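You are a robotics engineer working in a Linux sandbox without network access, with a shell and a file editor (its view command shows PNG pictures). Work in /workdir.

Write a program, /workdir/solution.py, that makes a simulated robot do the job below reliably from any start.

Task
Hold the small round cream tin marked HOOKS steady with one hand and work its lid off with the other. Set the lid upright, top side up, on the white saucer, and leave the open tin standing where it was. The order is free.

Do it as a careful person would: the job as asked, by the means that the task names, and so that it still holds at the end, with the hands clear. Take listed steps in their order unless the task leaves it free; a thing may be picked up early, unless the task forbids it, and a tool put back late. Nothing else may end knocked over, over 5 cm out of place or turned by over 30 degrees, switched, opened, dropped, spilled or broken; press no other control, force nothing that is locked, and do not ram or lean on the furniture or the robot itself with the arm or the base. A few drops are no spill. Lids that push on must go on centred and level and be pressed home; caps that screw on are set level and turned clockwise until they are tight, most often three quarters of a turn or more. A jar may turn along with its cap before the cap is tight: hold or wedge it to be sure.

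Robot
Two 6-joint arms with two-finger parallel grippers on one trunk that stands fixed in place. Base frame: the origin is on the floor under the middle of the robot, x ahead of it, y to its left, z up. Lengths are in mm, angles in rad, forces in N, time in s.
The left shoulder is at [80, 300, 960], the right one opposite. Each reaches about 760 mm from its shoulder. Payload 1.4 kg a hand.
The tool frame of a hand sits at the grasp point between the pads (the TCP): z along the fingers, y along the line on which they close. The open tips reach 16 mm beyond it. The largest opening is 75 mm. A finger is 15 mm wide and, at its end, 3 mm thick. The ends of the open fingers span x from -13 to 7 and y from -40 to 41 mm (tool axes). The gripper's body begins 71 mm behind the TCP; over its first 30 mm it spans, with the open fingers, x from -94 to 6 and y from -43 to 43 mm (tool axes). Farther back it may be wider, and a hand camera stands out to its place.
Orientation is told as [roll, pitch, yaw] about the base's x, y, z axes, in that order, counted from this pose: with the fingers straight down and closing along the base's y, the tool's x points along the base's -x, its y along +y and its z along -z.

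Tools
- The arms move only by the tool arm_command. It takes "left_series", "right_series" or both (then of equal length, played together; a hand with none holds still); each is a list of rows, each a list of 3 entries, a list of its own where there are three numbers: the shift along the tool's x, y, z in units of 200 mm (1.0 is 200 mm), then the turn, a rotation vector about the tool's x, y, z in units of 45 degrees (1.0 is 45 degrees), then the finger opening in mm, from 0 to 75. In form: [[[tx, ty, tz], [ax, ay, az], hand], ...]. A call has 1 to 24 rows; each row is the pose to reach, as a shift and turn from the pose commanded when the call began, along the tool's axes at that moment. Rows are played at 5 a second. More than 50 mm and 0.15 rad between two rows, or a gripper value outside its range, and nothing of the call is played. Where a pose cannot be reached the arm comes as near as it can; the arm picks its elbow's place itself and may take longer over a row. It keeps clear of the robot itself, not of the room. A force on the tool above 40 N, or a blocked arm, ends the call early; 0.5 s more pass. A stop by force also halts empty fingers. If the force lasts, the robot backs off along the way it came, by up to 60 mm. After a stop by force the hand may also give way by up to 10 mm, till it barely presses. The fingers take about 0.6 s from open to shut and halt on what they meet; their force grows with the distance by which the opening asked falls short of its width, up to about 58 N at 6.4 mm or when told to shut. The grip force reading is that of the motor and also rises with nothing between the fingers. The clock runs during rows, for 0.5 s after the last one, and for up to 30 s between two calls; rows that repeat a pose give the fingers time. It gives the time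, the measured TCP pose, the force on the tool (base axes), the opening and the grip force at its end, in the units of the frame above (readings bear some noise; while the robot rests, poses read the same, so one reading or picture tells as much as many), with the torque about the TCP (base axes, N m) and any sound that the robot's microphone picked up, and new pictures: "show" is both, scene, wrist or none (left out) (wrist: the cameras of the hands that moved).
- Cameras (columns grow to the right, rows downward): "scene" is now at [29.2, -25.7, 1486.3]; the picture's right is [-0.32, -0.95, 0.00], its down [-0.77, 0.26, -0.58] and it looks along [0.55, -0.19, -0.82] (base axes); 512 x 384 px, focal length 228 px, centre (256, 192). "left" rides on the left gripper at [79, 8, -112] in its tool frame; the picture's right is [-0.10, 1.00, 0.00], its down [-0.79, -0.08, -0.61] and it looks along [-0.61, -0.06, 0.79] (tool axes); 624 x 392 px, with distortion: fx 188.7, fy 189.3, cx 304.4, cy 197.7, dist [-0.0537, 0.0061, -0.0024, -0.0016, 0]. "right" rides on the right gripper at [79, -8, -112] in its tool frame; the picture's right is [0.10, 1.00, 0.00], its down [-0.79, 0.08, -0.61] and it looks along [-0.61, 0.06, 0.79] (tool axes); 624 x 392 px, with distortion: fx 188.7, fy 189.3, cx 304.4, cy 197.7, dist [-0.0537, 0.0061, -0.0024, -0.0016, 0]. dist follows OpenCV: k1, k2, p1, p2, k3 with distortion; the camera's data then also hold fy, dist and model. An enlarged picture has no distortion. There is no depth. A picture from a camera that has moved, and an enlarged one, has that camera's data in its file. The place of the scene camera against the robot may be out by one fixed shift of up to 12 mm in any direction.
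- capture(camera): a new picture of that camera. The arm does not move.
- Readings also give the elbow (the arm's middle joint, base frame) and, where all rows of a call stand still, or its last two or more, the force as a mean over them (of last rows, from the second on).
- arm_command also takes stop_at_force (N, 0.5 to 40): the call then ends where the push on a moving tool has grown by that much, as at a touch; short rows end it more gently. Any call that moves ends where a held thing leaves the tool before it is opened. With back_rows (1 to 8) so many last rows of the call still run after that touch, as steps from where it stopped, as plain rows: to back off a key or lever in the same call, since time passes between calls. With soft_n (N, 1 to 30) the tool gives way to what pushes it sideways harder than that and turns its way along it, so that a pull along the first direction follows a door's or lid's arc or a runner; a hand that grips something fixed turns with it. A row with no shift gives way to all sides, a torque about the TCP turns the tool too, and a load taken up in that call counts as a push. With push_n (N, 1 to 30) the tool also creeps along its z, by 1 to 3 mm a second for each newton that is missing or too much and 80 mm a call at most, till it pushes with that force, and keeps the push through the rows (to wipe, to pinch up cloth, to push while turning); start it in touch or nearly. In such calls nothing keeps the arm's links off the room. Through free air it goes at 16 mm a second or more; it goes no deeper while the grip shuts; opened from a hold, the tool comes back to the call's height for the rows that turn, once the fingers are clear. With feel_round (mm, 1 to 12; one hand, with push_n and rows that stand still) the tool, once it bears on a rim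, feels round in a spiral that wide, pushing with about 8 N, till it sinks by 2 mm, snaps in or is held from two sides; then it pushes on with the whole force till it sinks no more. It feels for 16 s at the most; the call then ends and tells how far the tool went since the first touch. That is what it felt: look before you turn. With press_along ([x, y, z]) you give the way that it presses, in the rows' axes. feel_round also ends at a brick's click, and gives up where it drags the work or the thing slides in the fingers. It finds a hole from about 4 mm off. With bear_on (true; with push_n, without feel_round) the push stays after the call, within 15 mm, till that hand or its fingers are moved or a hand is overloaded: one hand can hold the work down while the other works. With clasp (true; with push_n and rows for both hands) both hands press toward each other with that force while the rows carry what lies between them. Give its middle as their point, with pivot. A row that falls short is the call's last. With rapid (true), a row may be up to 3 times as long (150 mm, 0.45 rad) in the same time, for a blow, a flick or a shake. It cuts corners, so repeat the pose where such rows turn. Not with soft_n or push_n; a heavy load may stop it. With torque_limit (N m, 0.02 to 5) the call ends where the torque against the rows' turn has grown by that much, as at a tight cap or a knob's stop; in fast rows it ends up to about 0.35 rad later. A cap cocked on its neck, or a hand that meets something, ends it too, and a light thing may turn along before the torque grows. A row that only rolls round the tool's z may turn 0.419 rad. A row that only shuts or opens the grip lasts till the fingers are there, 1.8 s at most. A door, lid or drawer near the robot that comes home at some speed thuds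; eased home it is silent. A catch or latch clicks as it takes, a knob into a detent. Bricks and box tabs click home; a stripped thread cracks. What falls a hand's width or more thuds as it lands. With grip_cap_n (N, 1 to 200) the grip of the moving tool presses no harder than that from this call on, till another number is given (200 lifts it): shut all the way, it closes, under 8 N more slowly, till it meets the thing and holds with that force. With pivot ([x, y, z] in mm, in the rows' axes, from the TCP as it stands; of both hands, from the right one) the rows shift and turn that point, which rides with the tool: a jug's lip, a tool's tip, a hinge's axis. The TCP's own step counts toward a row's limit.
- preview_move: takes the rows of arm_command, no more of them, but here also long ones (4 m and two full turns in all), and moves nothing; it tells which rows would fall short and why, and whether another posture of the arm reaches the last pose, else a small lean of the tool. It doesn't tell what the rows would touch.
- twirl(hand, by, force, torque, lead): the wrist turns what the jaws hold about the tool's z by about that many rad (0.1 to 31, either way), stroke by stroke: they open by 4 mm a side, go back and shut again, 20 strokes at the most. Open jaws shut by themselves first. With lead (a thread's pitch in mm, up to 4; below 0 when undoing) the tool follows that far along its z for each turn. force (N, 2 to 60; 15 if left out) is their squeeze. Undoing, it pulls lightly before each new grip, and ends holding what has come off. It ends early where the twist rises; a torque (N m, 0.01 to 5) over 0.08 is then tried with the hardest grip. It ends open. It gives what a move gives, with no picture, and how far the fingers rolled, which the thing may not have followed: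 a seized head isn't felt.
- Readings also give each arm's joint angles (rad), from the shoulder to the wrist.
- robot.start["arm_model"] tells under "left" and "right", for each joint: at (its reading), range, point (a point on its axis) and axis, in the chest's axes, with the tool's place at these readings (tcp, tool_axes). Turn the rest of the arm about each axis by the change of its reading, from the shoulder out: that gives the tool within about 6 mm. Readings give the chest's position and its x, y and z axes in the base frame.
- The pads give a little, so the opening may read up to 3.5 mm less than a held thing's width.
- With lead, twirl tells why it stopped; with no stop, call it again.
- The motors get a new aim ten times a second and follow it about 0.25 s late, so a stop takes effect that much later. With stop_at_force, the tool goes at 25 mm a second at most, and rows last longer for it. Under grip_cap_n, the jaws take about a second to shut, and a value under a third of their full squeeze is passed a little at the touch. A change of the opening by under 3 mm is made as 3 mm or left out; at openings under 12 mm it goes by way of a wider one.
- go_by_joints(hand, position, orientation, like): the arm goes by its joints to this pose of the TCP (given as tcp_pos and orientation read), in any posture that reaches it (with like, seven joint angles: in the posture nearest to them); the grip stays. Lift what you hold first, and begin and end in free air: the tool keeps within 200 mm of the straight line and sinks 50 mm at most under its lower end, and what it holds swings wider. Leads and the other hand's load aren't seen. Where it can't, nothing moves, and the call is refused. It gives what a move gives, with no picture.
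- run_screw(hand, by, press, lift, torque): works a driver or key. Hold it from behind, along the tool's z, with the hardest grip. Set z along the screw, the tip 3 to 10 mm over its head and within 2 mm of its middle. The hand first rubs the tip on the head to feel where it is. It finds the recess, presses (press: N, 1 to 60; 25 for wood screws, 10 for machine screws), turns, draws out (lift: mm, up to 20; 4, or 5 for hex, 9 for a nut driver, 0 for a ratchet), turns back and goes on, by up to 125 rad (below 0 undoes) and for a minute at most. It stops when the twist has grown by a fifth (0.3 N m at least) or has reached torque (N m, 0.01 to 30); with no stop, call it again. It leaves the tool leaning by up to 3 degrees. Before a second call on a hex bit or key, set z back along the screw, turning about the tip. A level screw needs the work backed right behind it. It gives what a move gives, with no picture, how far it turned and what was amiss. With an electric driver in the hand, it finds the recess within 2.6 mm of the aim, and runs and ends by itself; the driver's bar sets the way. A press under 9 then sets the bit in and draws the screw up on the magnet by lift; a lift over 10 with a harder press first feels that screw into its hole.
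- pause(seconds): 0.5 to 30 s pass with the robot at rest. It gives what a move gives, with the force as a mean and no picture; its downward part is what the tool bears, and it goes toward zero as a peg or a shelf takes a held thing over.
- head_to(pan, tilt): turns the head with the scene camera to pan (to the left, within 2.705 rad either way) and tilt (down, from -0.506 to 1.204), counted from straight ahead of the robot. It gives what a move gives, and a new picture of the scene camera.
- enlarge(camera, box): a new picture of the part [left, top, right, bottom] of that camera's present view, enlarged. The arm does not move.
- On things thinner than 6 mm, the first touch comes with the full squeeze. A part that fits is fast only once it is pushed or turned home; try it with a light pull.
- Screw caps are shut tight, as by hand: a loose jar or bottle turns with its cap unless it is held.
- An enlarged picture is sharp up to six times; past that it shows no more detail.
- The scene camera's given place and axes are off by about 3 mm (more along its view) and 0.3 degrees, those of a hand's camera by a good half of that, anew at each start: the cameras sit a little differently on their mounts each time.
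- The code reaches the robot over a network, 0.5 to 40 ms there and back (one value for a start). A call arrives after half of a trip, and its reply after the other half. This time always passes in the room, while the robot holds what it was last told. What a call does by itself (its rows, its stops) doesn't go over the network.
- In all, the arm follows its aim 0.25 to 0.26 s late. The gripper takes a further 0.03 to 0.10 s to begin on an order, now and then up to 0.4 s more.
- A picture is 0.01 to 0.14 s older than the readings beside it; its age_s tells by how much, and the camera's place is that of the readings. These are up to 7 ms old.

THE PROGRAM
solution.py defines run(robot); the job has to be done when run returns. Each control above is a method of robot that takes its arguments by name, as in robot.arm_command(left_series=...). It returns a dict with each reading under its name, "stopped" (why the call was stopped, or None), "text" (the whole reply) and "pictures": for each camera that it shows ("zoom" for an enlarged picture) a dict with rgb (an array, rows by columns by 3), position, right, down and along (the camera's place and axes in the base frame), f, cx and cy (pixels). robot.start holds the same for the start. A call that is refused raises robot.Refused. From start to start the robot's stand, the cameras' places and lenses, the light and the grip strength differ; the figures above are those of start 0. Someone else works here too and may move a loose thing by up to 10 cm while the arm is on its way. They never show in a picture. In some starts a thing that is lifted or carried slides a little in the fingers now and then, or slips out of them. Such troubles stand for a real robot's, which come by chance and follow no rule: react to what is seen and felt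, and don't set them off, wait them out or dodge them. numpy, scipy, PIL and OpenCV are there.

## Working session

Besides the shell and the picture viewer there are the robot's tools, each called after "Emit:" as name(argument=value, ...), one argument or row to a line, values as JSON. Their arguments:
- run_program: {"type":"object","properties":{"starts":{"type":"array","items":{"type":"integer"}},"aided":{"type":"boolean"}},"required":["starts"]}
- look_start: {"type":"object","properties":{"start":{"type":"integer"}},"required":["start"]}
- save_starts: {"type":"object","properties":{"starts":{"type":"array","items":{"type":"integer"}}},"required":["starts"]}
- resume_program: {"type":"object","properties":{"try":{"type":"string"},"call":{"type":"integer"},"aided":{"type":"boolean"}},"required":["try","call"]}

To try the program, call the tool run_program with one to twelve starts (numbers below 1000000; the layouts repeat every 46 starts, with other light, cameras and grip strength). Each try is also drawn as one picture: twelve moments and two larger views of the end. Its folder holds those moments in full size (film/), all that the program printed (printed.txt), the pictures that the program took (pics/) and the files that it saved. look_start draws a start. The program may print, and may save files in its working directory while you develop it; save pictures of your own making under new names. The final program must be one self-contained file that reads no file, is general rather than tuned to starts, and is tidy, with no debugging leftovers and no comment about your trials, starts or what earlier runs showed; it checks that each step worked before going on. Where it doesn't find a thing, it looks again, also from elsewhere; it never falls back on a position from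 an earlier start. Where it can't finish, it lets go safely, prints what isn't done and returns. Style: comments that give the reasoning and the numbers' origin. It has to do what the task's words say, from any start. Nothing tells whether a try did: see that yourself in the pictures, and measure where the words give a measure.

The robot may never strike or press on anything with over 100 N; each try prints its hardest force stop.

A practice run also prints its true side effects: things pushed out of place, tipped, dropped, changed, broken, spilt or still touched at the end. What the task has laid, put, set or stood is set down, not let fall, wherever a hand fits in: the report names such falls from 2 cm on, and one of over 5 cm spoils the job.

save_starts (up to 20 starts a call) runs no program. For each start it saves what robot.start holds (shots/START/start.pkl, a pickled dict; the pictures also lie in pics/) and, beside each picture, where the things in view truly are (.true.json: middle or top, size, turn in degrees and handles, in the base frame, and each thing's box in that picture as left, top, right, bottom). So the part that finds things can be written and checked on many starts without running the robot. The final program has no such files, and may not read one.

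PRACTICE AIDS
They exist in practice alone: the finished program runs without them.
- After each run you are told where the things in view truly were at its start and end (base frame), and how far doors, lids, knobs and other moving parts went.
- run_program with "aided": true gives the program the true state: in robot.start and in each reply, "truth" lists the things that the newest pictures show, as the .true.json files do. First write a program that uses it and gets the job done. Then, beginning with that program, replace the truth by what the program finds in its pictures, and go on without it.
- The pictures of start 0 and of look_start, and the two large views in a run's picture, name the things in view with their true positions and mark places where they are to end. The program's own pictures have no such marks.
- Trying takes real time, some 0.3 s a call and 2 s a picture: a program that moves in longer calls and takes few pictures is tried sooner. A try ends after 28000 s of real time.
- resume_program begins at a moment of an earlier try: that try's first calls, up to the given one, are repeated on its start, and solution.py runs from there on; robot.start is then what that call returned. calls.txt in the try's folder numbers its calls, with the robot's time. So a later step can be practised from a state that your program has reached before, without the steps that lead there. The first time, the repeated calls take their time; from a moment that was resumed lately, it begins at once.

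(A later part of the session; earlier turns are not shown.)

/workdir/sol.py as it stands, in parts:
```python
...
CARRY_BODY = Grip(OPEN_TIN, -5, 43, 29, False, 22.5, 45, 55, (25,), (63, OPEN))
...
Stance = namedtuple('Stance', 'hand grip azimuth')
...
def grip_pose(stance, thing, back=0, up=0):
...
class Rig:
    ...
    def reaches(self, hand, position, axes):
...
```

```bash
cd /workdir && wc -l sol.py && sed -n 1,380p sol.py
```

```text
751 sol.py
from collections import namedtuple

import cv2
import numpy as np
from scipy.optimize import least_squares, minimize
from scipy.spatial.transform import Rotation

UP = np.array([0.0, 0.0, 1.0])
BENCH_Z = 860.0
BENCH_MIDDLE = np.array([640.0, -100.0, BENCH_Z])
BENCH_HALF = (160, 340, 20)
WORK_SPOT = np.array([535.0, 20.0, BENCH_Z])

CREAM = ((0.15, -0.7), (1.0, -0.14))
WHITE = ((0.15, -0.7), (1.0, -0.27))
DARK = ((-1.5, -0.7), (0.2, -0.14))
Shape = namedtuple('Shape', 'name walls tone')
CLOSED_TIN = Shape('tin', ((35.5, 0, 42), (39, 42, 55)), CREAM)
TIN_TOP = Shape('tin', ((39, 55, 55),), CREAM)
OPEN_TIN = Shape('open tin', ((35.5, 0, 51),), DARK)
LID = Shape('lid', ((39, 0, 13),), CREAM)
SAUCER = Shape('saucer', ((70, 11.5, 15),), WHITE)
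LID_SEAT = 42
SAUCER_WELL = 10

OPEN = 75.0
Seen = namedtuple('Seen', 'foot axis')
Grip = namedtuple('Grip', 'shape short height pitch flipped facing period shut forces widths')
PINCH_TIN = Grip(CLOSED_TIN, 10.7, 47, 29, False, 0, 360 / 14, 66, (6, 25), (69, OPEN))
PULL_LID = PINCH_TIN._replace(short=11.3, height=45.5, pitch=40, forces=(6, 25, 200), widths=(70.7, 72.9))
PINCH_LID = PINCH_TIN._replace(shape=LID, short=11.5, height=8, pitch=40, forces=(4, 12, 25))
CARRY_BODY = Grip(OPEN_TIN, -5, 43, 29, False, 22.5, 45, 55, (25,), (63, OPEN))
HOLD_BODY = Grip(CLOSED_TIN, 2.5, 14, 50, True, 22.5, 45, 55, (25, 200), (63, OPEN))
Stance = namedtuple('Stance', 'hand grip azimuth')
HOLDER = Stance('left', HOLD_BODY, -91)
PULLER = Stance('right', PULL_LID, 69)
WORK_LABEL = 18
HANDS = ('left', 'right')
CLOSE = (12, 12, 12)

FINGER_OUTLINE = np.array([[6, 43.6, 0], [6, 40.7, 16], [6, 37.8, 16], [-5, 37.8, 16], [-19.3, 37.8, 0]])
FRICTION = np.array([3, 8, 7, 6, 3.5, 2]) * 1e-3


class Setback(Exception):
    """A step did not work; the job goes on from a fresh look."""


# ---------------------------------------------------------------- geometry

def unit(v):
    return v / np.linalg.norm(v, axis=-1, keepdims=True)


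def turn(vector):
    return Rotation.from_rotvec(vector).as_matrix()


def turn_vector(matrix):
    return Rotation.from_matrix(matrix).as_rotvec()


def heading(azimuth):
    return np.array([np.cos(np.radians(azimuth)), np.sin(np.radians(azimuth)), 0.0])


def tool_axes(azimuth, pitch, flipped=False):
    z = heading(azimuth) * np.cos(np.radians(pitch)) - UP * np.sin(np.radians(pitch))
    y = heading(azimuth + (-90 if flipped else 90))
    return np.column_stack([np.cross(y, z), y, z])


def grip_pose(stance, thing, back=0, up=0):
    grip = stance.grip
    lean = turn(np.cross(UP, thing.axis))
    axes = lean @ tool_axes(stance.azimuth, grip.pitch, grip.flipped)
    corner = [6, 0, 16] if grip.flipped else [-5, 0, 16]
    offset = (grip.height + up) * UP - (grip.short + back) * heading(stance.azimuth)
    return thing.foot + lean @ offset - axes @ corner, axes


def apart(a, b):
    return np.linalg.norm((a - b)[..., :2], axis=-1)


# ------------------------------------------------------------------ vision

def project(picture, points):
    d = points - picture['position']
    across = np.stack([d @ picture['right'], d @ picture['down']], -1)
    return picture['f'] * across / (d @ picture['along'])[..., None] + [picture['cx'], picture['cy']]


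def pixel_size(picture, point):
    return (point - picture['position']) @ picture['along'] / picture['f']


def sample(image, uv):
    grid = (uv - 0.5).astype(np.float32).reshape(-1, uv.shape[-2], 2)
    values = cv2.remap(image, grid[..., 0], grid[..., 1], cv2.INTER_LINEAR, borderMode=cv2.BORDER_REPLICATE)
    return values.reshape(uv.shape[:-1] + image.shape[2:])


def normals(picture, points, tangents):
    uv = project(picture, points)
    return uv, unit(project(picture, points + 0.1 * tangents) - uv)[..., ::-1] * [-1, 1]


def outline(picture, shape, foot, axis, n=24):
    walls = shape.walls
    foot = foot[..., None, :]
    to_eye = picture['position'] - foot
    eye_height = to_eye @ axis
    toward = to_eye - eye_height[..., None] * axis
    distance = np.linalg.norm(toward, axis=-1)
    toward = toward / distance[..., None]
    aside = np.cross(axis, toward)
    points, tangents = [], []

    def add(radius, z, angle, upright=False):
        c, s = np.cos(angle)[..., None], np.sin(angle)[..., None]
        points.append(foot + radius * (c * toward + s * aside) + np.asarray(z)[..., None] * axis)
        tangents.append(np.broadcast_to(axis, points[-1].shape) if upright else c * aside - s * toward)

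    for (radius, low, high), above in zip(walls, walls[1:] + (None,)):
        if high == low:
            continue
        limit = np.arccos(np.minimum(radius / distance, 0.99))
        add(radius, low, limit * np.linspace(-0.9, 0.9, n))
        if above:
            high = high - np.maximum(eye_height - high, 0) / distance * np.sqrt(above[0] ** 2 - radius ** 2)
        count = max(3, n * (walls[0][2] - low) // 70)
        for side in (-1, 1):
            add(radius, low + (high - low) * np.arange(1, count + 1) / (count + 1), side * limit + np.zeros(count), True)
    add(walls[-1][0], walls[-1][2], (np.arange(2 * n) + 0.5) * np.pi / n)
    return normals(picture, np.concatenate(points, -2), np.concatenate(tangents, -2))


def colours(picture, blur):
    log = np.log(cv2.GaussianBlur(picture['rgb'].astype(np.float32), (0, 0), blur) + 12)
    return np.dstack([log.mean(2), 4 * (log[..., 0] - log[..., 1]), 2 * (log[..., 1] - log[..., 2])])


def edge_maps(picture, blur):
    image = colours(picture, blur)
    gx, gy = (cv2.Sobel(image, -1, dx, 1 - dx) * blur / 8 for dx in (1, 0))
    strength = np.stack([np.linalg.norm(gx * np.cos(a) + gy * np.sin(a), axis=2) for a in np.arange(12) * np.pi / 12])
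    strength = np.maximum(strength - 1.5 * np.roll(strength, 6, 0), 0)
    return np.pad(strength / (strength + 0.03), ((0, 0), (1, 1), (1, 1)))


def top_tone(picture, shape, feet, axis):
    log = np.log(cv2.GaussianBlur(picture['rgb'].astype(np.float32), (0, 0), 1.5) + 12)
    tones = np.dstack([log.mean(2), log[..., 0] - log[..., 2]])
    wood = tones[tones[..., 1] > np.median(tones[..., 1])]
    radius, _, top = shape.walls[-1]
    ring = np.array([np.cross(axis, heading(angle)) for angle in range(0, 360, 30)])
    face = sample(tones, project(picture, feet[:, None] + top * axis + 0.75 * radius * ring))
    return np.median(face, 1) - np.median(wood, 0)


def tilted(shape, seen, tilt):
    first = unit(np.cross(seen.axis, heading(0)))
    axis = unit(seen.axis + tilt[0] * first + tilt[1] * np.cross(seen.axis, first))
    return Seen(seen.foot + shape.walls[-1][2] / 2 * (seen.axis - axis), axis)


def search(picture, shape, near, half, lean, by_colour, avoid=None):
    pixel = pixel_size(picture, near.foot)
    grain = max(1.2 * pixel, 1.0)
    maps = edge_maps(picture, grain / pixel)

    def score(feet, axis):
        uv, normal = outline(picture, shape, feet, axis, 12)
        direction = np.round(np.arctan2(normal[..., 1], normal[..., 0]) * 12 / np.pi).astype(int) % 12
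        pixels = np.clip(uv + 1, 0, np.array(maps.shape[:0:-1]) - 1).astype(int)
        return maps[direction, pixels[..., 1], pixels[..., 0]].mean(1)

    ray = near.foot - picture['position']
    across = unit(np.cross(ray, picture['down']))
    frame = np.array([across, np.cross(unit(ray), across), unit(ray)])
    steps = 1.5 * grain, 1.5 * grain, 0.035 * np.linalg.norm(ray)
    ranges = [np.arange(-(e // s), e // s + 1) * s for e, s in zip(np.abs(frame) @ half, steps)]
    offsets = np.stack(np.meshgrid(*ranges), -1).reshape(-1, 3) @ frame
    feet = near.foot + offsets[(np.abs(offsets) <= half).all(1)]
    if avoid is not None:
        feet = feet[apart(feet, avoid) > 60]
    scores = np.concatenate([score(part, near.axis) for part in np.array_split(feet, len(feet) // 4000 + 1)])
    feet = feet[np.argsort(-scores)[:3000]]
    if by_colour:
        tone = top_tone(picture, shape, feet, near.axis)
        feet = feet[((tone > shape.tone[0]) & (tone < shape.tone[1])).all(1)]
    if len(feet) == 0:
        return near, 0.0
    angles = np.linspace(-lean, lean, 5) if lean > 0.01 else [0]
    trials = [tilted(shape, Seen(feet, near.axis), (a, b)) for a in angles for b in angles]
    scores = np.array([score(*trial) for trial in trials])
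    trial, foot = np.unravel_index(scores.argmax(), scores.shape)
    return Seen(trials[trial].foot[foot], trials[trial].axis), scores.max()


def refine(picture, shape, guess, lean):
    pixel = pixel_size(picture, guess.foot)
    blur = max(0.8, 0.3 / pixel)
    image = colours(picture, blur)

    def pose(x):
        return tilted(shape, Seen(guess.foot + x[:3], guess.axis), x[3:])

    x = np.zeros(5)
    for width in (4, 3, 2, 1.3, 1):
        window = max(width / pixel, 2.0)
        shifts, step = np.linspace(-1.5 * window, 1.5 * window, 41, retstep=True)
        uv, normal = outline(picture, shape, *pose(x))
        lines = uv[:, None] + shifts[:, None] * normal[:, None]
        beside = max(0.5, 0.5 / pixel) * normal[:, None, ::-1] * [1, -1]
        profile = np.mean([sample(image, lines + k * beside) for k in range(-2, 3)], 0)
        slope = np.linalg.norm(np.gradient(profile, axis=1), axis=2) / step
        peak = (slope[:, 1:-1] >= slope[:, 2:]) & (slope[:, 1:-1] >= slope[:, :-2])
        merit = np.sqrt(slope[:, 1:-1]) * peak * np.exp(-0.85 * (shifts[1:-1] / window) ** 2)
        best = merit.argmax(1) + 1
        before, top, after = (slope[np.arange(len(uv)), best + k] for k in (-1, 0, 1))
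        found = shifts[best] + step * (before - after) / 2 / np.minimum(before - 2 * top + after, -1e-9)
        edges = uv + found[:, None] * normal
        inside = ((uv > 2) & (uv < np.array(image.shape[1::-1]) - 2)).all(1)
        finger = profile[..., 0].min(1) < np.median(profile[:, 20, 0]) - 0.75
        weight = top * blur / (top * blur + 0.012) * (merit.max(1) > 0) * inside * ~finger
        scatter = max(0.25 * width, 0.4 * pixel)

        def misses(x):
            return ((outline(picture, shape, *pose(x))[0] - edges) * normal).sum(1) * pixel

        def cost(x):
            miss = misses(x) / scatter
            return np.r_[weight * np.sign(miss) * np.sqrt(np.log1p(miss ** 2)), x[3:] / lean]

        x = least_squares(cost, x, x_scale=[1, 1, 1, 0.02, 0.02], max_nfev=15).x
    return pose(x), np.mean((np.abs(misses(x)) < max(0.5, 0.8 * pixel)) & (weight > 0.4))


def label_azimuth(picture, tin, azimuth):
    angles = azimuth + np.arange(-58, 58.1, 0.5)
    wall = np.array([[z * UP - 35.5 * heading(angle) for angle in angles] for z in range(10, 31)])
    grey = sample(picture['rgb'].mean(2), project(picture, tin.foot + wall @ turn(np.cross(UP, tin.axis)).T))
    ink = angles[grey.min(0) < 0.5 * grey.max(0)]
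    if len(ink) < 20:
        return None
    return ink[-1] - 43.6 if ink[0] + ink[-1] < 2 * azimuth else ink[0] + 43.6


def finger_shift(picture, position, axes):
    red = np.log(cv2.GaussianBlur(picture['rgb'][..., 0].astype(np.float32), (0, 0), 1.5) + 12)
    sides = np.diff(FINGER_OUTLINE, axis=0)
    points = np.concatenate([FINGER_OUTLINE[:-1] + t * sides for t in np.linspace(0.1, 0.9, 8)])
    tangents = np.tile(sides, (8, 1))
    points = position + np.r_[points, points * [1, -1, 1]] @ axes.T
    normal = normals(picture, points, np.r_[tangents, tangents * [-1, 1, -1]] @ axes.T)[1]

    def contrast(shift):
        uv = project(picture, points + (shift @ axes.T)[..., None, :])
        return (sample(red, uv + 2 * normal) - sample(red, uv - 2 * normal)).mean(-1)

    grid = np.stack(np.meshgrid(*[np.arange(-8, 8.1, 0.8)] * 3), -1).reshape(-1, 3)
    start = grid[contrast(grid).argmax()]
    simplex = start + np.r_[np.zeros((1, 3)), 0.5 * np.eye(3)]
    best = minimize(lambda s: -contrast(s), start, method='Nelder-Mead', options={'initial_simplex': simplex, 'xatol': 0.02})
    return best.x if -best.fun > 0.3 else np.zeros(3)


# ------------------------------------------------------------------- robot

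class Rig:
    def __init__(self, robot):
        self.robot = robot
        self.reading = robot.start
        self.aim = {hand: self.pose(hand) for hand in HANDS}
        self.opening = {hand: OPEN for hand in HANDS}
        self.mount = {}
        for hand in HANDS:
            position, axes = self.pose(hand)
            camera = dict(robot.start['pictures'][hand])
            camera['position'] = camera['position'] - position
            camera.update({key: axes.T @ camera[key] for key in ('position', 'right', 'down', 'along')})
            self.mount[hand] = camera
        self.camera_error = {hand: np.zeros(3) for hand in HANDS}
        self.head = self.last_picture = robot.start['pictures']['scene']

    def pose(self, hand):
        axes = Rotation.from_euler('xyz', self.reading[hand + '_orientation']).as_matrix() @ np.diag([-1.0, 1, -1])
        return np.array(self.reading[hand + '_tcp_pos']), axes

    def width(self, hand):
        return self.reading[hand + '_gripper_width']

    def gripping(self, hand):
        return self.opening[hand] < OPEN and self.reading[hand + '_grasp_force'] > 6

    def bears_down(self, hand):
        return self.pose(hand)[0][2] - self.aim[hand][0][2] > 24

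    def joints(self, hand):
        return np.array(self.reading[hand + '_joint angles'])

    def kinematics(self, hand, joints):
        model = self.robot.start['arm_model'][hand]
        axes, origin = np.eye(3), np.array(self.reading['chest position'])
        hinges, points = [], []
        for hinge, point, at, angle in zip(model['axis'], model['point'], model['at'], joints):
            if any(hinge):
                hinges.append(axes @ hinge)
                points.append(axes @ point + origin)
                axes = axes @ turn(np.array(hinge) * (angle - at))
                origin = points[-1] - axes @ point
        tcp = axes @ model['tcp'] + origin
        jacobian = np.vstack([np.cross(hinges, tcp - np.array(points)).T, np.array(hinges).T])
        return tcp, axes @ np.array(model['tool_axes']).T, jacobian

    def reaches(self, hand, position, axes):
        model = self.robot.start['arm_model'][hand]
        limits = np.array(model['range'])
        free = limits[:, 1] > limits[:, 0]
        joints = np.array(model['at'])

        def miss(angles):
            joints[free] = angles
            tcp, tool, _ = self.kinematics(hand, joints)
            return np.r_[tcp - position, 300 * turn_vector(tool @ axes.T)]

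        return least_squares(miss, joints[free], bounds=limits[free].T + [[0.03], [-0.03]]).cost < 0.5

    def move(self, goals, step=30.0, hold=0, **options):
        legs = {}
        for hand, (position, axes) in goals.items():
            start, start_axes = self.aim[hand]
            legs[hand] = start, start_axes, position - start, turn_vector(axes @ start_axes.T)
        count = max(max(np.linalg.norm(leg[2]) / step, np.linalg.norm(leg[3]) / min(0.1, step / 200)) for leg in legs.values())
        shares = np.r_[np.linspace(0, 1, int(count) + 2)[1:], np.ones(hold)]
        for first in range(0, len(shares), 24):
            series = {}
            for hand, (start, start_axes, shift, swing) in legs.items():
                base, base_axes = self.aim[hand]
                poses = [(start + t * shift, turn(t * swing) @ start_axes) for t in shares[first:first + 24]]
                series[hand + '_series'] = [[(base_axes.T @ (p - base) / 200).tolist(),
                                             (turn_vector(base_axes.T @ r) / (np.pi / 4)).tolist(),
                                             self.opening[hand]] for p, r in poses]
                self.aim[hand] = poses[-1]
            self.reading = self.robot.arm_command(**series, **options)
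            if self.reading['stopped'] or 'out of reach' in self.reading['text']:
                self.aim.update({hand: self.pose(hand) for hand in goals})
                raise Setback(f"a move ended early ({self.reading['stopped'] or 'out of reach'})")

    def insist(self, hand, pose, *args, **options):
        for _ in range(3):
            try:
                return self.move({hand: pose}, *args, **options)
            except Setback:
                pass

    def set_jaws(self, hand, opening, force=200):
        self.opening[hand] = opening
        self.insist(hand, self.aim[hand], hold=5, grip_cap_n=force)

    def nudge(self, hand, position, axes):
        (now, now_axes), (aim, aim_axes) = self.pose(hand), self.aim[hand]
        jacobian = self.kinematics(hand, self.joints(hand))[2]
        missing = np.linalg.solve(jacobian, np.r_[position - now, turn_vector(axes @ now_axes.T)])
        lead = np.linalg.solve(jacobian, np.r_[aim - now, turn_vector(aim_axes @ now_axes.T)])
        matters = np.abs(missing) * np.maximum(np.linalg.norm(jacobian[:3], axis=0), 100) > 0.5
        stuck = matters & (np.sign(missing) * lead < 0.5 * FRICTION)
        change = jacobian @ (missing + np.where(stuck, np.sign(missing) * 0.7 * FRICTION, lead))
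        self.move({hand: (now + change[:3], turn(change[3:]) @ now_axes)})

    def go(self, hand, position, axes, step=12.0, tolerance=4.0):
        self.move({hand: (position, axes)}, step)
        for _ in range(5):
            now, now_axes = self.pose(hand)
            arrived = np.linalg.norm(np.r_[position - now, 50 * turn_vector(axes @ now_axes.T)]) < tolerance
            if arrived or self.bears_down(hand):
                break
            self.nudge(hand, position, axes)
```

```bash
cd /workdir && sed -n 381,800p sol.py
```

```text
    def strain(self, rises, rest):
        goals = {}
        for hand, rise in rises.items():
            (now, now_axes), (aim, aim_axes) = self.pose(hand), self.aim[hand]
            drift = (rest[hand][0] - now) * [1, 1, 0]
            goals[hand] = aim + 0.8 * drift + rise * UP, turn(0.8 * turn_vector(rest[hand][1] @ now_axes.T)) @ aim_axes
        self.move(goals, 8)

    def jump(self, hand, position, axes):
        orientation = Rotation.from_matrix(axes @ np.diag([-1.0, 1, -1])).as_euler('xyz')
        stopped = self.robot.go_by_joints(hand=hand, position=position.tolist(), orientation=orientation.tolist(),
                                          like=self.joints(hand).tolist())['stopped']
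        self.reading = self.robot.pause(seconds=1.0)
        self.aim[hand] = self.pose(hand) if stopped else (position, axes)
        if stopped:
            raise Setback(f'a move ended early ({stopped})')

    def turn_head(self, pan):
        self.reading = self.robot.head_to(pan=pan, tilt=0.8)
        self.head = self.reading['pictures']['scene']

    def view(self, camera):
        if camera not in HANDS:
            return self.head
        position, axes = self.pose(camera)
        view = dict(self.mount[camera])
        view.update({key: axes @ view[key] for key in ('position', 'right', 'down', 'along')})
        view['position'] = view['position'] + position
        return view

    def picture(self, camera, middle, half):
        view = self.view(camera)
        corners = middle + np.stack(np.meshgrid(*[(-1, 1)] * 3), -1).reshape(-1, 3) * half
        corners += np.maximum(20 - (corners - view['position']) @ view['along'], 0)[:, None] * view['along']
        size = np.array(view['rgb'].shape[1::-1])
        uv = np.clip(project(view, corners), 0, size)
        span = size * max((np.ptp(uv, axis=0) / size).max(), 1 / 6)
        corner = np.clip((uv.min(0) + uv.max(0) - span) / 2, 0, size - span)
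        box = np.r_[corner, corner + span].astype(int).tolist()
        picture = self.robot.enlarge(camera=camera, box=box)['pictures']['zoom']
        if camera in HANDS:
            picture['position'] = picture['position'] - self.pose(camera)[1] @ self.camera_error[camera]
        return picture

    def calibrate(self, hand):
        position, axes = self.pose(hand)
        picture = self.picture(hand, position + axes @ [-5, 0, 8], np.abs(axes) @ [12, 46, 12])
        self.camera_error[hand] = finger_shift(picture, position, axes)

    def look(self, camera, shape, near, half=CLOSE, lean=0.003, avoid=None, least=0.0):
        radius, _, height = shape.walls[-1]
        extent = np.array([radius, radius, height / 2])
        picture = self.picture(camera, near.foot + UP * height / 2, 0.8 * (extent + half))
        wide = max(half) >= 30
        guess, score = search(picture, shape, near, half, lean, wide, avoid)
        if score < max(least, 0.45 if wide else 0.37):
            return None
        if pixel_size(picture, guess.foot) > 0.8:
            picture = self.picture(camera, guess.foot + UP * height / 2, extent + 5)
        self.last_picture = picture
        return refine(picture, shape, guess, lean)[0]


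# --------------------------------------------------------------------- job

class Job:
    def __init__(self, robot):
        self.rig = Rig(robot)
        self.held = {}
        self.parked = set()
        self.label = None
        self.home = self.home_hand = self.home_label = None
        self.tin_is_home = True
        self.pulled = False
        self.todo = ['open the tin', 'set the lid on the saucer']

    # -- looking

    def park(self):
        for hand, side in (('right', -1), ('left', 1)):
            if hand not in self.parked:
                self.rig.jump(hand, np.array([480.0, 470 * side, BENCH_Z + 140]), tool_axes(22 * side, 70))
                self.parked.add(hand)

    def find(self, camera, shape, middle=BENCH_MIDDLE, half=BENCH_HALF, avoid=None):
        seen = self.rig.look(camera, shape, Seen(middle, UP), half, avoid=avoid, least=0 if shape is LID else 0.57)
        if seen is None:
            return None
        ray = seen.foot - self.rig.view(camera)['position']
        return Seen(seen.foot + ray * (middle[2] - seen.foot[2]) / ray[2], UP)

    def viewpoints(self):
        for pan in (0, -0.35, 0.35):
            self.rig.turn_head(pan)
            yield 'scene'
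        self.parked.discard('right')
        self.rig.jump('right', np.array([420.0, -130, BENCH_Z + 170]), tool_axes(10, 70))
        yield 'right'

    def survey(self):
        for camera in self.viewpoints():
            saucer = self.find(camera, SAUCER)
            tin = self.pulled and self.find(camera, OPEN_TIN)
            if saucer and tin:
                lid = (self.find(camera, LID, saucer.foot + SAUCER_WELL * UP, (30, 30, 15))
                       or self.find(camera, LID, avoid=tin.foot))
                if lid:
                    return saucer, tin, lid
            elif saucer:
                tin = self.find(camera, CLOSED_TIN)
                if tin:
                    return saucer, tin, None
        raise Setback('the tin, its lid or the saucer is not to be seen')

    def expect(self, hand, shape, near, *args, **kwargs):
        seen = self.rig.look(hand, shape, near, *args, **kwargs)
        if seen is None:
            raise Setback(f'the {hand} camera does not see the {shape.name} where it should be')
        return seen

    # -- gripping

    def outward(self, hand, point):
        x, y, _ = point - self.rig.robot.start['arm_model'][hand]['point'][0]
        return np.degrees(np.arctan2(y, x))

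    def reachable(self, stances, place):
        for stance in stances:
            if self.rig.reaches(stance.hand, *grip_pose(stance, place, -3, 20)):
                return stance
        raise Setback(f'no hand reaches there with the {stances[0].grip.shape.name}')

    def stance_for(self, grip, place, hands=('right', 'left')):
        return self.reachable([Stance(hand, grip, self.outward(hand, place.foot)) for hand in hands], place)

    def square_up(self, stance, thing, swing):
        grip = stance.grip
        if grip.flipped:
            return stance
        self.label = None if grip.shape is LID else label_azimuth(self.rig.last_picture, thing, stance.azimuth)
        if self.label is None:
            azimuths = [stance.azimuth + swing, stance.azimuth]
        else:
            azimuths = self.label + grip.facing + grip.period * np.arange(-5, 6)
            azimuths = sorted(azimuths, key=lambda azimuth: abs(azimuth - stance.azimuth))[:2]
        return self.reachable([stance._replace(azimuth=azimuth) for azimuth in azimuths], thing)

    def close_in(self, stance, shape, thing):
        rig, hand = self.rig, stance.hand
        for gaps in ((12, 6), (2.5, 0, 0), (0,), (0,), (0,)):
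            for gap in gaps:
                rig.nudge(hand, *grip_pose(stance, thing, gap))
            thing = self.expect(hand, shape, thing)
            miss = grip_pose(stance, thing)[0] - rig.pose(hand)[0]
            if (np.abs([heading(stance.azimuth), heading(stance.azimuth + 90), UP] @ miss) < (1.4, 1.2, 2.5)).all():
                break
        return thing

    def squeeze(self, stance):
        for force in stance.grip.forces:
            self.rig.set_jaws(stance.hand, stance.grip.shut, force)
            if self.rig.width(stance.hand) < stance.grip.widths[0]:
                break
        return self.rig.width(stance.hand)

    def take(self, stance, thing):
        rig, hand, grip = self.rig, stance.hand, stance.grip
        self.parked.discard(hand)
        first = grip._replace(pitch=np.clip(grip.pitch, 36, 44), short=82, height=max(grip.height + 62, 90))
        rig.jump(hand, *grip_pose(stance._replace(grip=first), thing))
        thing = self.expect(hand, grip.shape, thing, (45, 45, 30), 0.1)
        rig.go(hand, *grip_pose(stance, thing, 50, 28))
        thing = self.expect(hand, grip.shape, thing, lean=0.1)
        shape = TIN_TOP if grip.flipped else grip.shape
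        for swing in (0, 0, 9, -9):
            trial = self.square_up(stance, thing, swing)
            rig.go(hand, *grip_pose(trial, thing, 20, 4), tolerance=3)
            thing = self.expect(hand, shape, thing)
            if self.home is None:
                self.home, self.home_hand, self.home_label = thing, hand, self.label
            thing = self.close_in(trial, shape, thing)
            width = self.squeeze(trial)
            if grip.widths[0] <= width <= grip.widths[1]:
                thing = self.expect(hand, shape, thing)
                position, axes = rig.pose(hand)
                self.held[hand] = Seen(axes.T @ (thing.foot - position), axes.T @ thing.axis)
                return trial, thing
            if width > grip.widths[1]:
                stance = stance._replace(grip=stance.grip._replace(short=stance.grip.short + 1.5))
            rig.set_jaws(hand, OPEN)
            rig.go(hand, *grip_pose(trial, thing, 22, 8))
            thing = self.expect(hand, shape, thing, (28, 28, 6))
        raise Setback(f'the {hand} hand gets no firm grip on the {shape.name}')

    # -- carrying

    def carry_to(self, stance, place, above, step):
        axes = grip_pose(stance, place)[1]
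        pose = place.foot - axes @ self.held[stance.hand].foot, axes
        self.rig.go(stance.hand, pose[0] + above * UP, axes, step)
        if not self.rig.gripping(stance.hand):
            raise Setback(f'the load has slipped out of the {stance.hand} hand')
        return pose

    def lower(self, hand, rest):
        rig, stalled = self.rig, 0
        for _ in range(28):
            before = rig.pose(hand)[0][2]
            rig.strain({hand: -4}, {hand: rest})
            now = rig.pose(hand)[0][2]
            stalled = stalled + 1 if before - now < 1.2 else 0
            if stalled >= (3 if now < rest[0][2] + 6 else 7) or (stalled and rig.bears_down(hand)):
                return
        raise Setback('found nothing to set the load on')

    def back_off(self, hand, back, up, step):
        position, axes = self.rig.aim[hand]
        way = -unit(axes[:, 2] * [1, 1, 0])
        flatter = turn(max(0, -axes[2, 2] - 0.68) * 1.5 * np.cross(UP, way) * (up > 30))
        self.rig.insist(hand, (position + back * way + up * UP, flatter @ axes), step)

    def unhand(self, hand):
        self.rig.insist(hand, self.rig.pose(hand), 6)
        self.rig.set_jaws(hand, OPEN)
        self.back_off(hand, 22, 9, 8)

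    def rock(self, hand):
        rig = self.rig
        position, axes = rig.pose(hand)
        corner = position + axes @ [-5, 0, 16]
        for angle in (0.12, 0.2, 0.26):
            if rig.width(hand) > 72:
                tilt = turn(angle * axes[:, 1])
                rig.insist(hand, (corner + tilt @ (position - corner) - 3 * UP, tilt @ axes), 12)
                rig.insist(hand, (position - 3 * UP, axes), 12)

    def set_down(self, stance, place):
        rig, hand = self.rig, stance.hand
        for again in range(4):
            self.lower(hand, self.carry_to(stance, place, 8, 6))
            if again:
                self.rock(hand)
            self.unhand(hand)
            if stance.grip.short < 0:
                break
            rig.set_jaws(hand, 68.5)
            if not rig.gripping(hand):
                rig.set_jaws(hand, OPEN)
                break
        else:
            raise Setback('the load sticks between the fingers')
        self.back_off(hand, 58, 56, 20)

    def carry_tin(self, stance, tin, place, label):
        self.tin_is_home = False
        outward = self.outward(stance.hand, place.foot)
        wanted = outward if None in (label, self.label) else stance.azimuth + label - self.label
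        turned = self.reachable([stance._replace(azimuth=a) for a in np.linspace(wanted, outward, 5)], place)
        self.carry_to(stance, tin, 16, 6)
        self.carry_to(turned, place, 16, 12)
        self.set_down(turned, place)
        tin = self.expect(stance.hand, stance.grip.shape, place, (30, 30, 20))
        self.tin_is_home = apart(tin.foot, self.home.foot) < 10

    def lay_lid(self, hand, saucer, bench):
        saucer = Seen(np.r_[saucer.foot[:2], bench.foot[2]], bench.axis)
        for _ in range(3):
            stance = self.stance_for(PINCH_LID, saucer, [hand])
            self.carry_to(stance, saucer, 48, 18)
            expected, saucer = saucer, self.expect(hand, SAUCER, saucer, (125, 125, 20), 0.06)
            if apart(saucer.foot, expected.foot) < 25:
                break
        self.set_down(stance, Seen(saucer.foot + SAUCER_WELL * UP - 8 * heading(stance.azimuth), saucer.axis))

    def pull_lid(self):
        rig = self.rig
        rest = {hand: rig.pose(hand) for hand in HANDS}
        self.pulled = True

        def parted():
            return (rig.pose('right')[0] - rest['right'][0] - rig.pose('left')[0] + rest['left'][0])[2]

        gaps = [0.0]
        for _ in range(24):
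            rig.strain({'left': -7, 'right': 7}, rest)
            gaps.append(parted())
            if gaps[-1] > 12 and np.diff(gaps).max() > 4:
                break
        clear = np.r_[rig.pose('right')[0][:2], rest['right'][0][2] + 32]
        rig.move({'left': rest['left'], 'right': (clear, rest['right'][1])}, 10)
        if parted() < 10 or not all(map(rig.gripping, HANDS)):
            raise Setback('the lid has not come off')
        foot, axis = self.held['right']
        self.held['right'] = Seen(foot + LID_SEAT * axis, axis)

    # -- the steps

    def fetch_tin(self, tin):
        hand = 'right' if self.rig.reaches('right', *grip_pose(Stance('right', CARRY_BODY, self.outward('right', tin.foot)), tin, -8, 20)) or tin.foot[1] < 0 else 'left'
        stance, tin = self.take(self.stance_for(PINCH_TIN, tin, [hand]), tin)
        self.carry_tin(stance, tin, Seen(np.r_[WORK_SPOT[:2], tin.foot[2]], tin.axis), WORK_LABEL)

    def open_tin(self, tin, saucer):
        self.take(HOLDER, tin)
        stance, tin = self.take(PULLER, tin)
        self.pull_lid()
        self.carry_to(stance, Seen(tin.foot + 85 * heading(HOLDER.azimuth), tin.axis), LID_SEAT + 24, 16)
        self.lay_lid(stance.hand, saucer, tin)
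        self.release('left')

    def move_lid(self, lid, saucer):
        stance, lid = self.take(self.stance_for(PINCH_LID, lid), lid)
        self.carry_to(stance, lid, 30, 8)
        self.lay_lid(stance.hand, saucer, lid)

    def return_tin(self, tin):
        stance, tin = self.take(self.stance_for(CARRY_BODY, tin, [self.home_hand]), tin)
        self.carry_tin(stance, tin, self.home, self.home_label)

    def release(self, hand):
        self.unhand(hand)
        self.back_off(hand, 58, 56, 20)

    def let_go(self):
        rig = self.rig
        for hand in sorted(set(HANDS) - self.parked, key=lambda h: (rig.gripping(h), h == 'left')):
            if rig.gripping(hand):
                position, axes = rig.pose(hand)
                try:
                    self.lower(hand, (position - 100 * UP, axes))
                except Setback:
                    pass
            self.release(hand)

    def next_step(self):
        self.park()
        saucer, tin, lid = self.survey()
        undone = {'open the tin': lid is None,
                  'set the lid on the saucer': lid is None or apart(lid.foot, saucer.foot) > 27,
                  'put the tin back': self.home is not None and (not self.tin_is_home or apart(tin.foot, self.home.foot) > 45)}
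        self.todo = [part for part in undone if undone[part]]
        if undone['open the tin'] and apart(tin.foot, WORK_SPOT) > 30:
            self.fetch_tin(tin)
        elif undone['open the tin']:
            self.open_tin(tin, saucer)
        elif undone['set the lid on the saucer']:
            self.move_lid(lid, saucer)
        elif undone['put the tin back']:
            self.return_tin(tin)

    def run(self):
        self.park()
        for hand in HANDS:
            self.rig.calibrate(hand)
        setbacks = 0
        for _ in range(20):
            try:
                self.next_step()
                setbacks = 0
            except (Setback, self.rig.robot.Refused) as trouble:
                print('setback:', trouble)
                self.let_go()
                setbacks += 1
            if not self.todo or setbacks == 6:
                break
        print('not done: ' + ', '.join(self.todo) if self.todo else 'done')


def run(robot):
    Job(robot).run()
```

```bash
cd /workdir && cat dbg.py; cat expI.py; cat pw.py; cat lg.sh; ls; ls runs | tail -20
```

```text
# ---- debugging hooks
import pickle, traceback
np.set_printoptions(precision=1,suppress=True,linewidth=200)
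LOG=open('log.txt','w'); SHOTS=[]; STATE={}
def L(*a): print(*a,file=LOG); LOG.flush()
NAMES={v:k for k,v in list(globals().items()) if k in('CLOSED_TIN','OPEN_TIN','LID','TIN_TOP','SAUCER')}
class Spy:
    def __init__(s,r): s.r=r; s.start=r.start; s.Refused=r.Refused; s.n=0
    def __getattr__(s,k):
        def f(**kw):
            r=getattr(s.r,k)(**kw); s.n+=1; STATE['n']=s.n
            if 'time' in r: STATE['t']=r['time']
            if k=='enlarge': STATE['truth']=r.get('truth')
            x=[l for l in r['text'].split('\n') if not l.startswith(('left_','right_','chest','head pan','time:','left joints','right joints'))]
            if k in('arm_command','go_by_joints') and (x or r['stopped']): L('   !!',s.n,STATE.get('t'),r['stopped'],x)
            return r
        return f
def tru():
    return ' '.join(f"{t['name'][-6:]}{np.array(t['centre'])}y{t['yaw']:.0f}t{t['tilt']}" for t in STATE.get('truth') or [] if 'tin' in t['name'] or 'saucer' in t['name'])
def st(r,h):
    p,R=r.pose(h); c,Rc=r.aim[h]
    return f"{h[0]} p={p} p-aim={p-c} rot={np.degrees(turn_vector(R@Rc.T))} F={np.array(r.reading[h+'_contact_force'])} w={r.width(h)} g={r.reading[h+'_grasp_force']}"
def wrap(o,name,after,before=None):
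    f=o[name] if isinstance(o,dict) else getattr(o,name)
    def g(*a,**k):
        n=STATE.get('n',0)
        if before: before(*a,**k)
        try: r=f(*a,**k)
        except Setback as e: L('   xx',name,e); raise
        STATE['dn']=STATE.get('n',0)-n; after(r,*a,**k); return r
    if isinstance(o,dict): o[name]=g
    else: setattr(o,name,g)
def keep(r,pic,shape,guess,lean):
    SHOTS.append(dict(name=NAMES[shape],pic=pic,guess=tuple(guess),seen=tuple(r[0]),share=r[1],truth=STATE.get('truth'),t=STATE.get('t'),n=STATE['n'],search=STATE.get('search')))
    STATE['fit']=f"#{len(SHOTS)-1} {NAMES[shape]} {r[0].foot} ax{np.degrees(r[0].axis[:2])} q={r[1]:.2f}"
def keeps(r,pic,shape,near,half,lean,by_colour,avoid=None):
    q=STATE.get('search')
    if q and q['pic'] is pic and q['score']>r[1]: return
    STATE['search']=dict(pic=pic,near=tuple(near),half=half,score=r[1],lean=lean); STATE['fit']=f"{NAMES[shape]} {r[0].foot}"
    if r[1]<(.45 if by_colour else .37) and (shape is not OPEN_TIN or pic['position'][2]<1300): keep((r[0],0),pic,shape,near,0)
wrap(globals(),'refine',keep); wrap(globals(),'search',keeps)
wrap(Rig,'look',lambda r,s,cam,*a,**k: L('  look',STATE['n'],cam,STATE.get('fit'),f"sc={STATE['search']['score']:.2f}",(GEO(s,cam,r) if cam!='scene' else '') if r else 'NONE','|',tru()))
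wrap(Rig,'go',lambda r,s,h,p,R,*a,**k: L('  go',STATE['n'],STATE['t'],f"n={STATE['dn']} err={p-s.pose(h)[0]} {np.degrees(turn_vector(R@s.pose(h)[1].T))}",st(s,h)))
wrap(Rig,'jump',lambda r,s,h,*a: L('  jump',STATE['n'],st(s,h)))
wrap(Rig,'set_jaws',lambda r,s,h,*a: L('  jaws',STATE['n'],a,st(s,h)))
wrap(Rig,'calibrate',lambda r,s,h: L('calib',h,s.camera_error[h]))
def mv(r,s,goals,*a,**k):
    if STATE.get('v'): L('    mv',STATE['n'],' | '.join(st(s,h) for h in goals))
wrap(Rig,'move',mv)
def GEO(rig,h,thing):
    p,R=rig.pose(h); t=p+R@([6,0,16] if R[2,0]>0 else [-5,0,16]); f,a=thing; u=unit(R[:,2]-a*(R[:,2]@a))
    return f's={(f-t)@u:.1f} side={(f-t)@np.cross(a,u):.1f} h={(t-f)@a:.1f} th={-np.degrees(np.arcsin(R[:,2]@a)):.1f} roll={np.degrees(np.arcsin(R[:,1]@a)):.1f} w={rig.width(h)}'
wrap(Job,'take',lambda r,s,*a: L('  held',r[0].hand,f'az={r[0].azimuth:.0f}',GEO(s.rig,r[0].hand,r[1])))
for nm in ('take','set_down','pull_lid','release','lay_lid','carry_to','park','let_go','lower','fetch_tin','open_tin','move_lid','return_tin','rock'):
    def b(*a,nm=nm,**k): L(nm.upper(),STATE.get('n'),STATE.get('t'),[round(float(x.azimuth)) for x in a[1:] if isinstance(x,Stance)]); STATE['v']=nm in('pull_lid','lower')
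    def af(r,s,*a,nm=nm,**k):
        STATE['v']=False
        if nm=='pull_lid': print('pull',STATE['dn'],s.rig.width('right'))
        if nm=='rock': print('rock',s.rig.width(a[0]))
    wrap(Job,nm,af,b)
def sq(r,s,st_):
    h=st_.hand; L('  SQ',h,NAMES[st_.grip.shape],r,s.rig.width(h))
    if not st_.grip.widths[0]<=r<=st_.grip.widths[1]: print('regrip',h,NAMES[st_.grip.shape],s.rig.width(h),STATE['dn'])
wrap(Job,'squeeze',sq)
wrap(globals(),'label_azimuth',lambda r,p,t,a: L('  label',r,a))
wrap(Job,'close_in',lambda r,s,st_,*a: L('  CLOSE',f'az={st_.azimuth:.1f} n={STATE["dn"]}',GEO(s.rig,st_.hand,r)))
_run=run
def run(robot):
    try: _run(Spy(robot))
    except Exception as e: L(traceback.format_exc()); print('EXC',repr(e))
    finally: pickle.dump(SHOTS,open('shots.pkl','wb'))
# forced drops of the lid on its way to the saucer
class Done(BaseException): pass
_ll=Job.lay_lid; DROPS=[0]; NDROP=3
def ll(s,h,saucer,bench):
    rng=np.random.default_rng(int(abs(s.rig.robot.start['right_tcp_pos'][2])*100)+DROPS[0])
    if DROPS[0]:
        print('picked')
    if DROPS[0]>=NDROP: 
        _ll(s,h,saucer,bench); print(tru()); raise Done
    DROPS[0]+=1
    sa=Seen(np.r_[saucer.foot[:2],bench.foot[2]],bench.axis)
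    st_=s.stance_for(PINCH_LID,sa,[h]); a=np.array([535,-65,sa.foot[2]]); d=sa.foot-a; n=np.linalg.norm(d)
    f=rng.uniform(0,n-110)/n if FLAT else rng.uniform(n-105,n-40)/n
    pl=Seen(a+f*d,sa.axis)
    s.carry_to(st_._replace(azimuth=69+(st_.azimuth-69)*f),pl,48,18)
    s.rig.set_jaws(h,OPEN); s.rig.set_jaws(h,55); L('DROP')
    raise Setback('forced drop')
Job.lay_lid=ll
_ml=Job.move_lid
def ml(s,lid,saucer):
    print('lid',lid.foot[:2],tru().split('in lid')[1][:30]); _ml(s,lid,saucer)
Job.move_lid=ml
_r2=run
def run(robot):
    try: _r2(robot)
    except Done: pass
FLAT=True
import sys,re,glob
for d in sorted(glob.glob(f'runs/{sys.argv[1]}_*')):
    L=open(d+'/log.txt').read().split('\n'); out=[]
    for i,l in enumerate(L):
        if 'CLOSE az' in l:
            w=[re.findall(r' w=([\d.]+)',m)[-1] for m in L[i+1:i+4] if m.startswith('  jaws') and '(75' not in m]
            g=dict(re.findall(r'(\w+)=([-\d.]+)',l))
            if float(g['th'])>35: out.append(f"[{'L' if float(g['th'])>45 else 'R'} s{g['s']} h{g['h']} w{w[-1] if w else ''}]")
        if l.startswith('LOWER') and 'w=' in L[i+1] and float(re.findall(r'w=([\d.]+)',L[i+1])[0])>67 and out: out.append('low'+re.findall(r'w=([\d.]+)',L[i+1])[0])
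        if l.startswith('PULL_LID'):
            k=[j for j,m in enumerate(L[i:i+30]) if 'pop' in m]; out.append(f'pop{k[0] if k else None}')
    print(d[9:],' '.join(out[:12]))
#!/bin/bash
# short view of a log: lg.sh RUN [from] [to]
sed -n "${2:-1},${3:-9999}p" runs/$1/log.txt | grep -v "look [0-9]* scene\|^  jump\|^PARK" | sed -e 's/ saucer\[[^]]*\]y-*[0-9]*t[0-9]*//' -e 's/p=\[[^]]*\] p-aim/pa/' -e 's/rot=\[[^]]*\] //' -e 's/CLOSED_TIN/CT/' -e 's/  */ /g' | cut -c1-${W:-230}
anaD.py
anaE.py
anaF.py
anaG.py
closes.py
dbg.py
exp.py
expA.py
expB.py
expC.py
expD.py
expE.py
expF.py
expG.py
expH.py
expI.py
facet.py
falsefit.py
fits.py
fk2.py
fk3.py
fr.py
geo.py
geo2.py
geo3.py
kin.py
lg.sh
lib.py
lib2.py
mkres.py
mont.py
pics
pw.py
res18.py
rowsD.pkl
runs
saucers.pkl
shots
show.py
sol.py
sol_v1.py
sol_v2.py
sol_v3.py
sol_v4.py
sol_v5.py
sol_v6.py
solution.py
start0
sv.py
t1.py
t10.py
t11.py
t12.py
t13.py
t14.py
t2.py
t3.py
t4.py
t5.py
t6.py
t7.py
t8.py
t9.py
tab.py
tone.py
vis.py
032_start27
032_start28
032_start29
032_start30
032_start31
032_start32
033_start18
033_start23
033_start28
033_start31
033_start33
033_start34
033_start35
033_start36
034_start35
034_start36
034_start37
034_start38
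034_start39
034_start40
```

```bash
cd /workdir && cp sol.py sol_v7.py && python3 - <<'E'
s=open('sol.py').read()
a=s.index("        hand = 'right' if self.rig.reaches('right', *grip_pose(Stance('right', CARRY_BODY")
b=s.index("\n",a)
s=s[:a]+"        hand = 'left' if tin.foot[1] > 30 else 'right'"+s[b:]
s=s.replace("print('not done: ' + ', '.join(self.todo) if self.todo else 'done')","print('not done, or not seen to be done: ' + ', '.join(self.todo) if self.todo else 'done')")
open('sol.py','w').write(s)
E
cat sol.py dbg.py > solution.py; python3 -c "import ast;ast.parse(open('solution.py').read())"; diff sol.py sol_v7.py
```

```text
680c680
<         hand = 'left' if tin.foot[1] > 30 else 'right'
---
>         hand = 'right' if self.rig.reaches('right', *grip_pose(Stance('right', CARRY_BODY, self.outward('right', tin.foot)), tin, -8, 20)) or tin.foot[1] < 0 else 'left'
747c747
<         print('not done, or not seen to be done: ' + ', '.join(self.todo) if self.todo else 'done')
---
>         print('not done: ' + ', '.join(self.todo) if self.todo else 'done')
```

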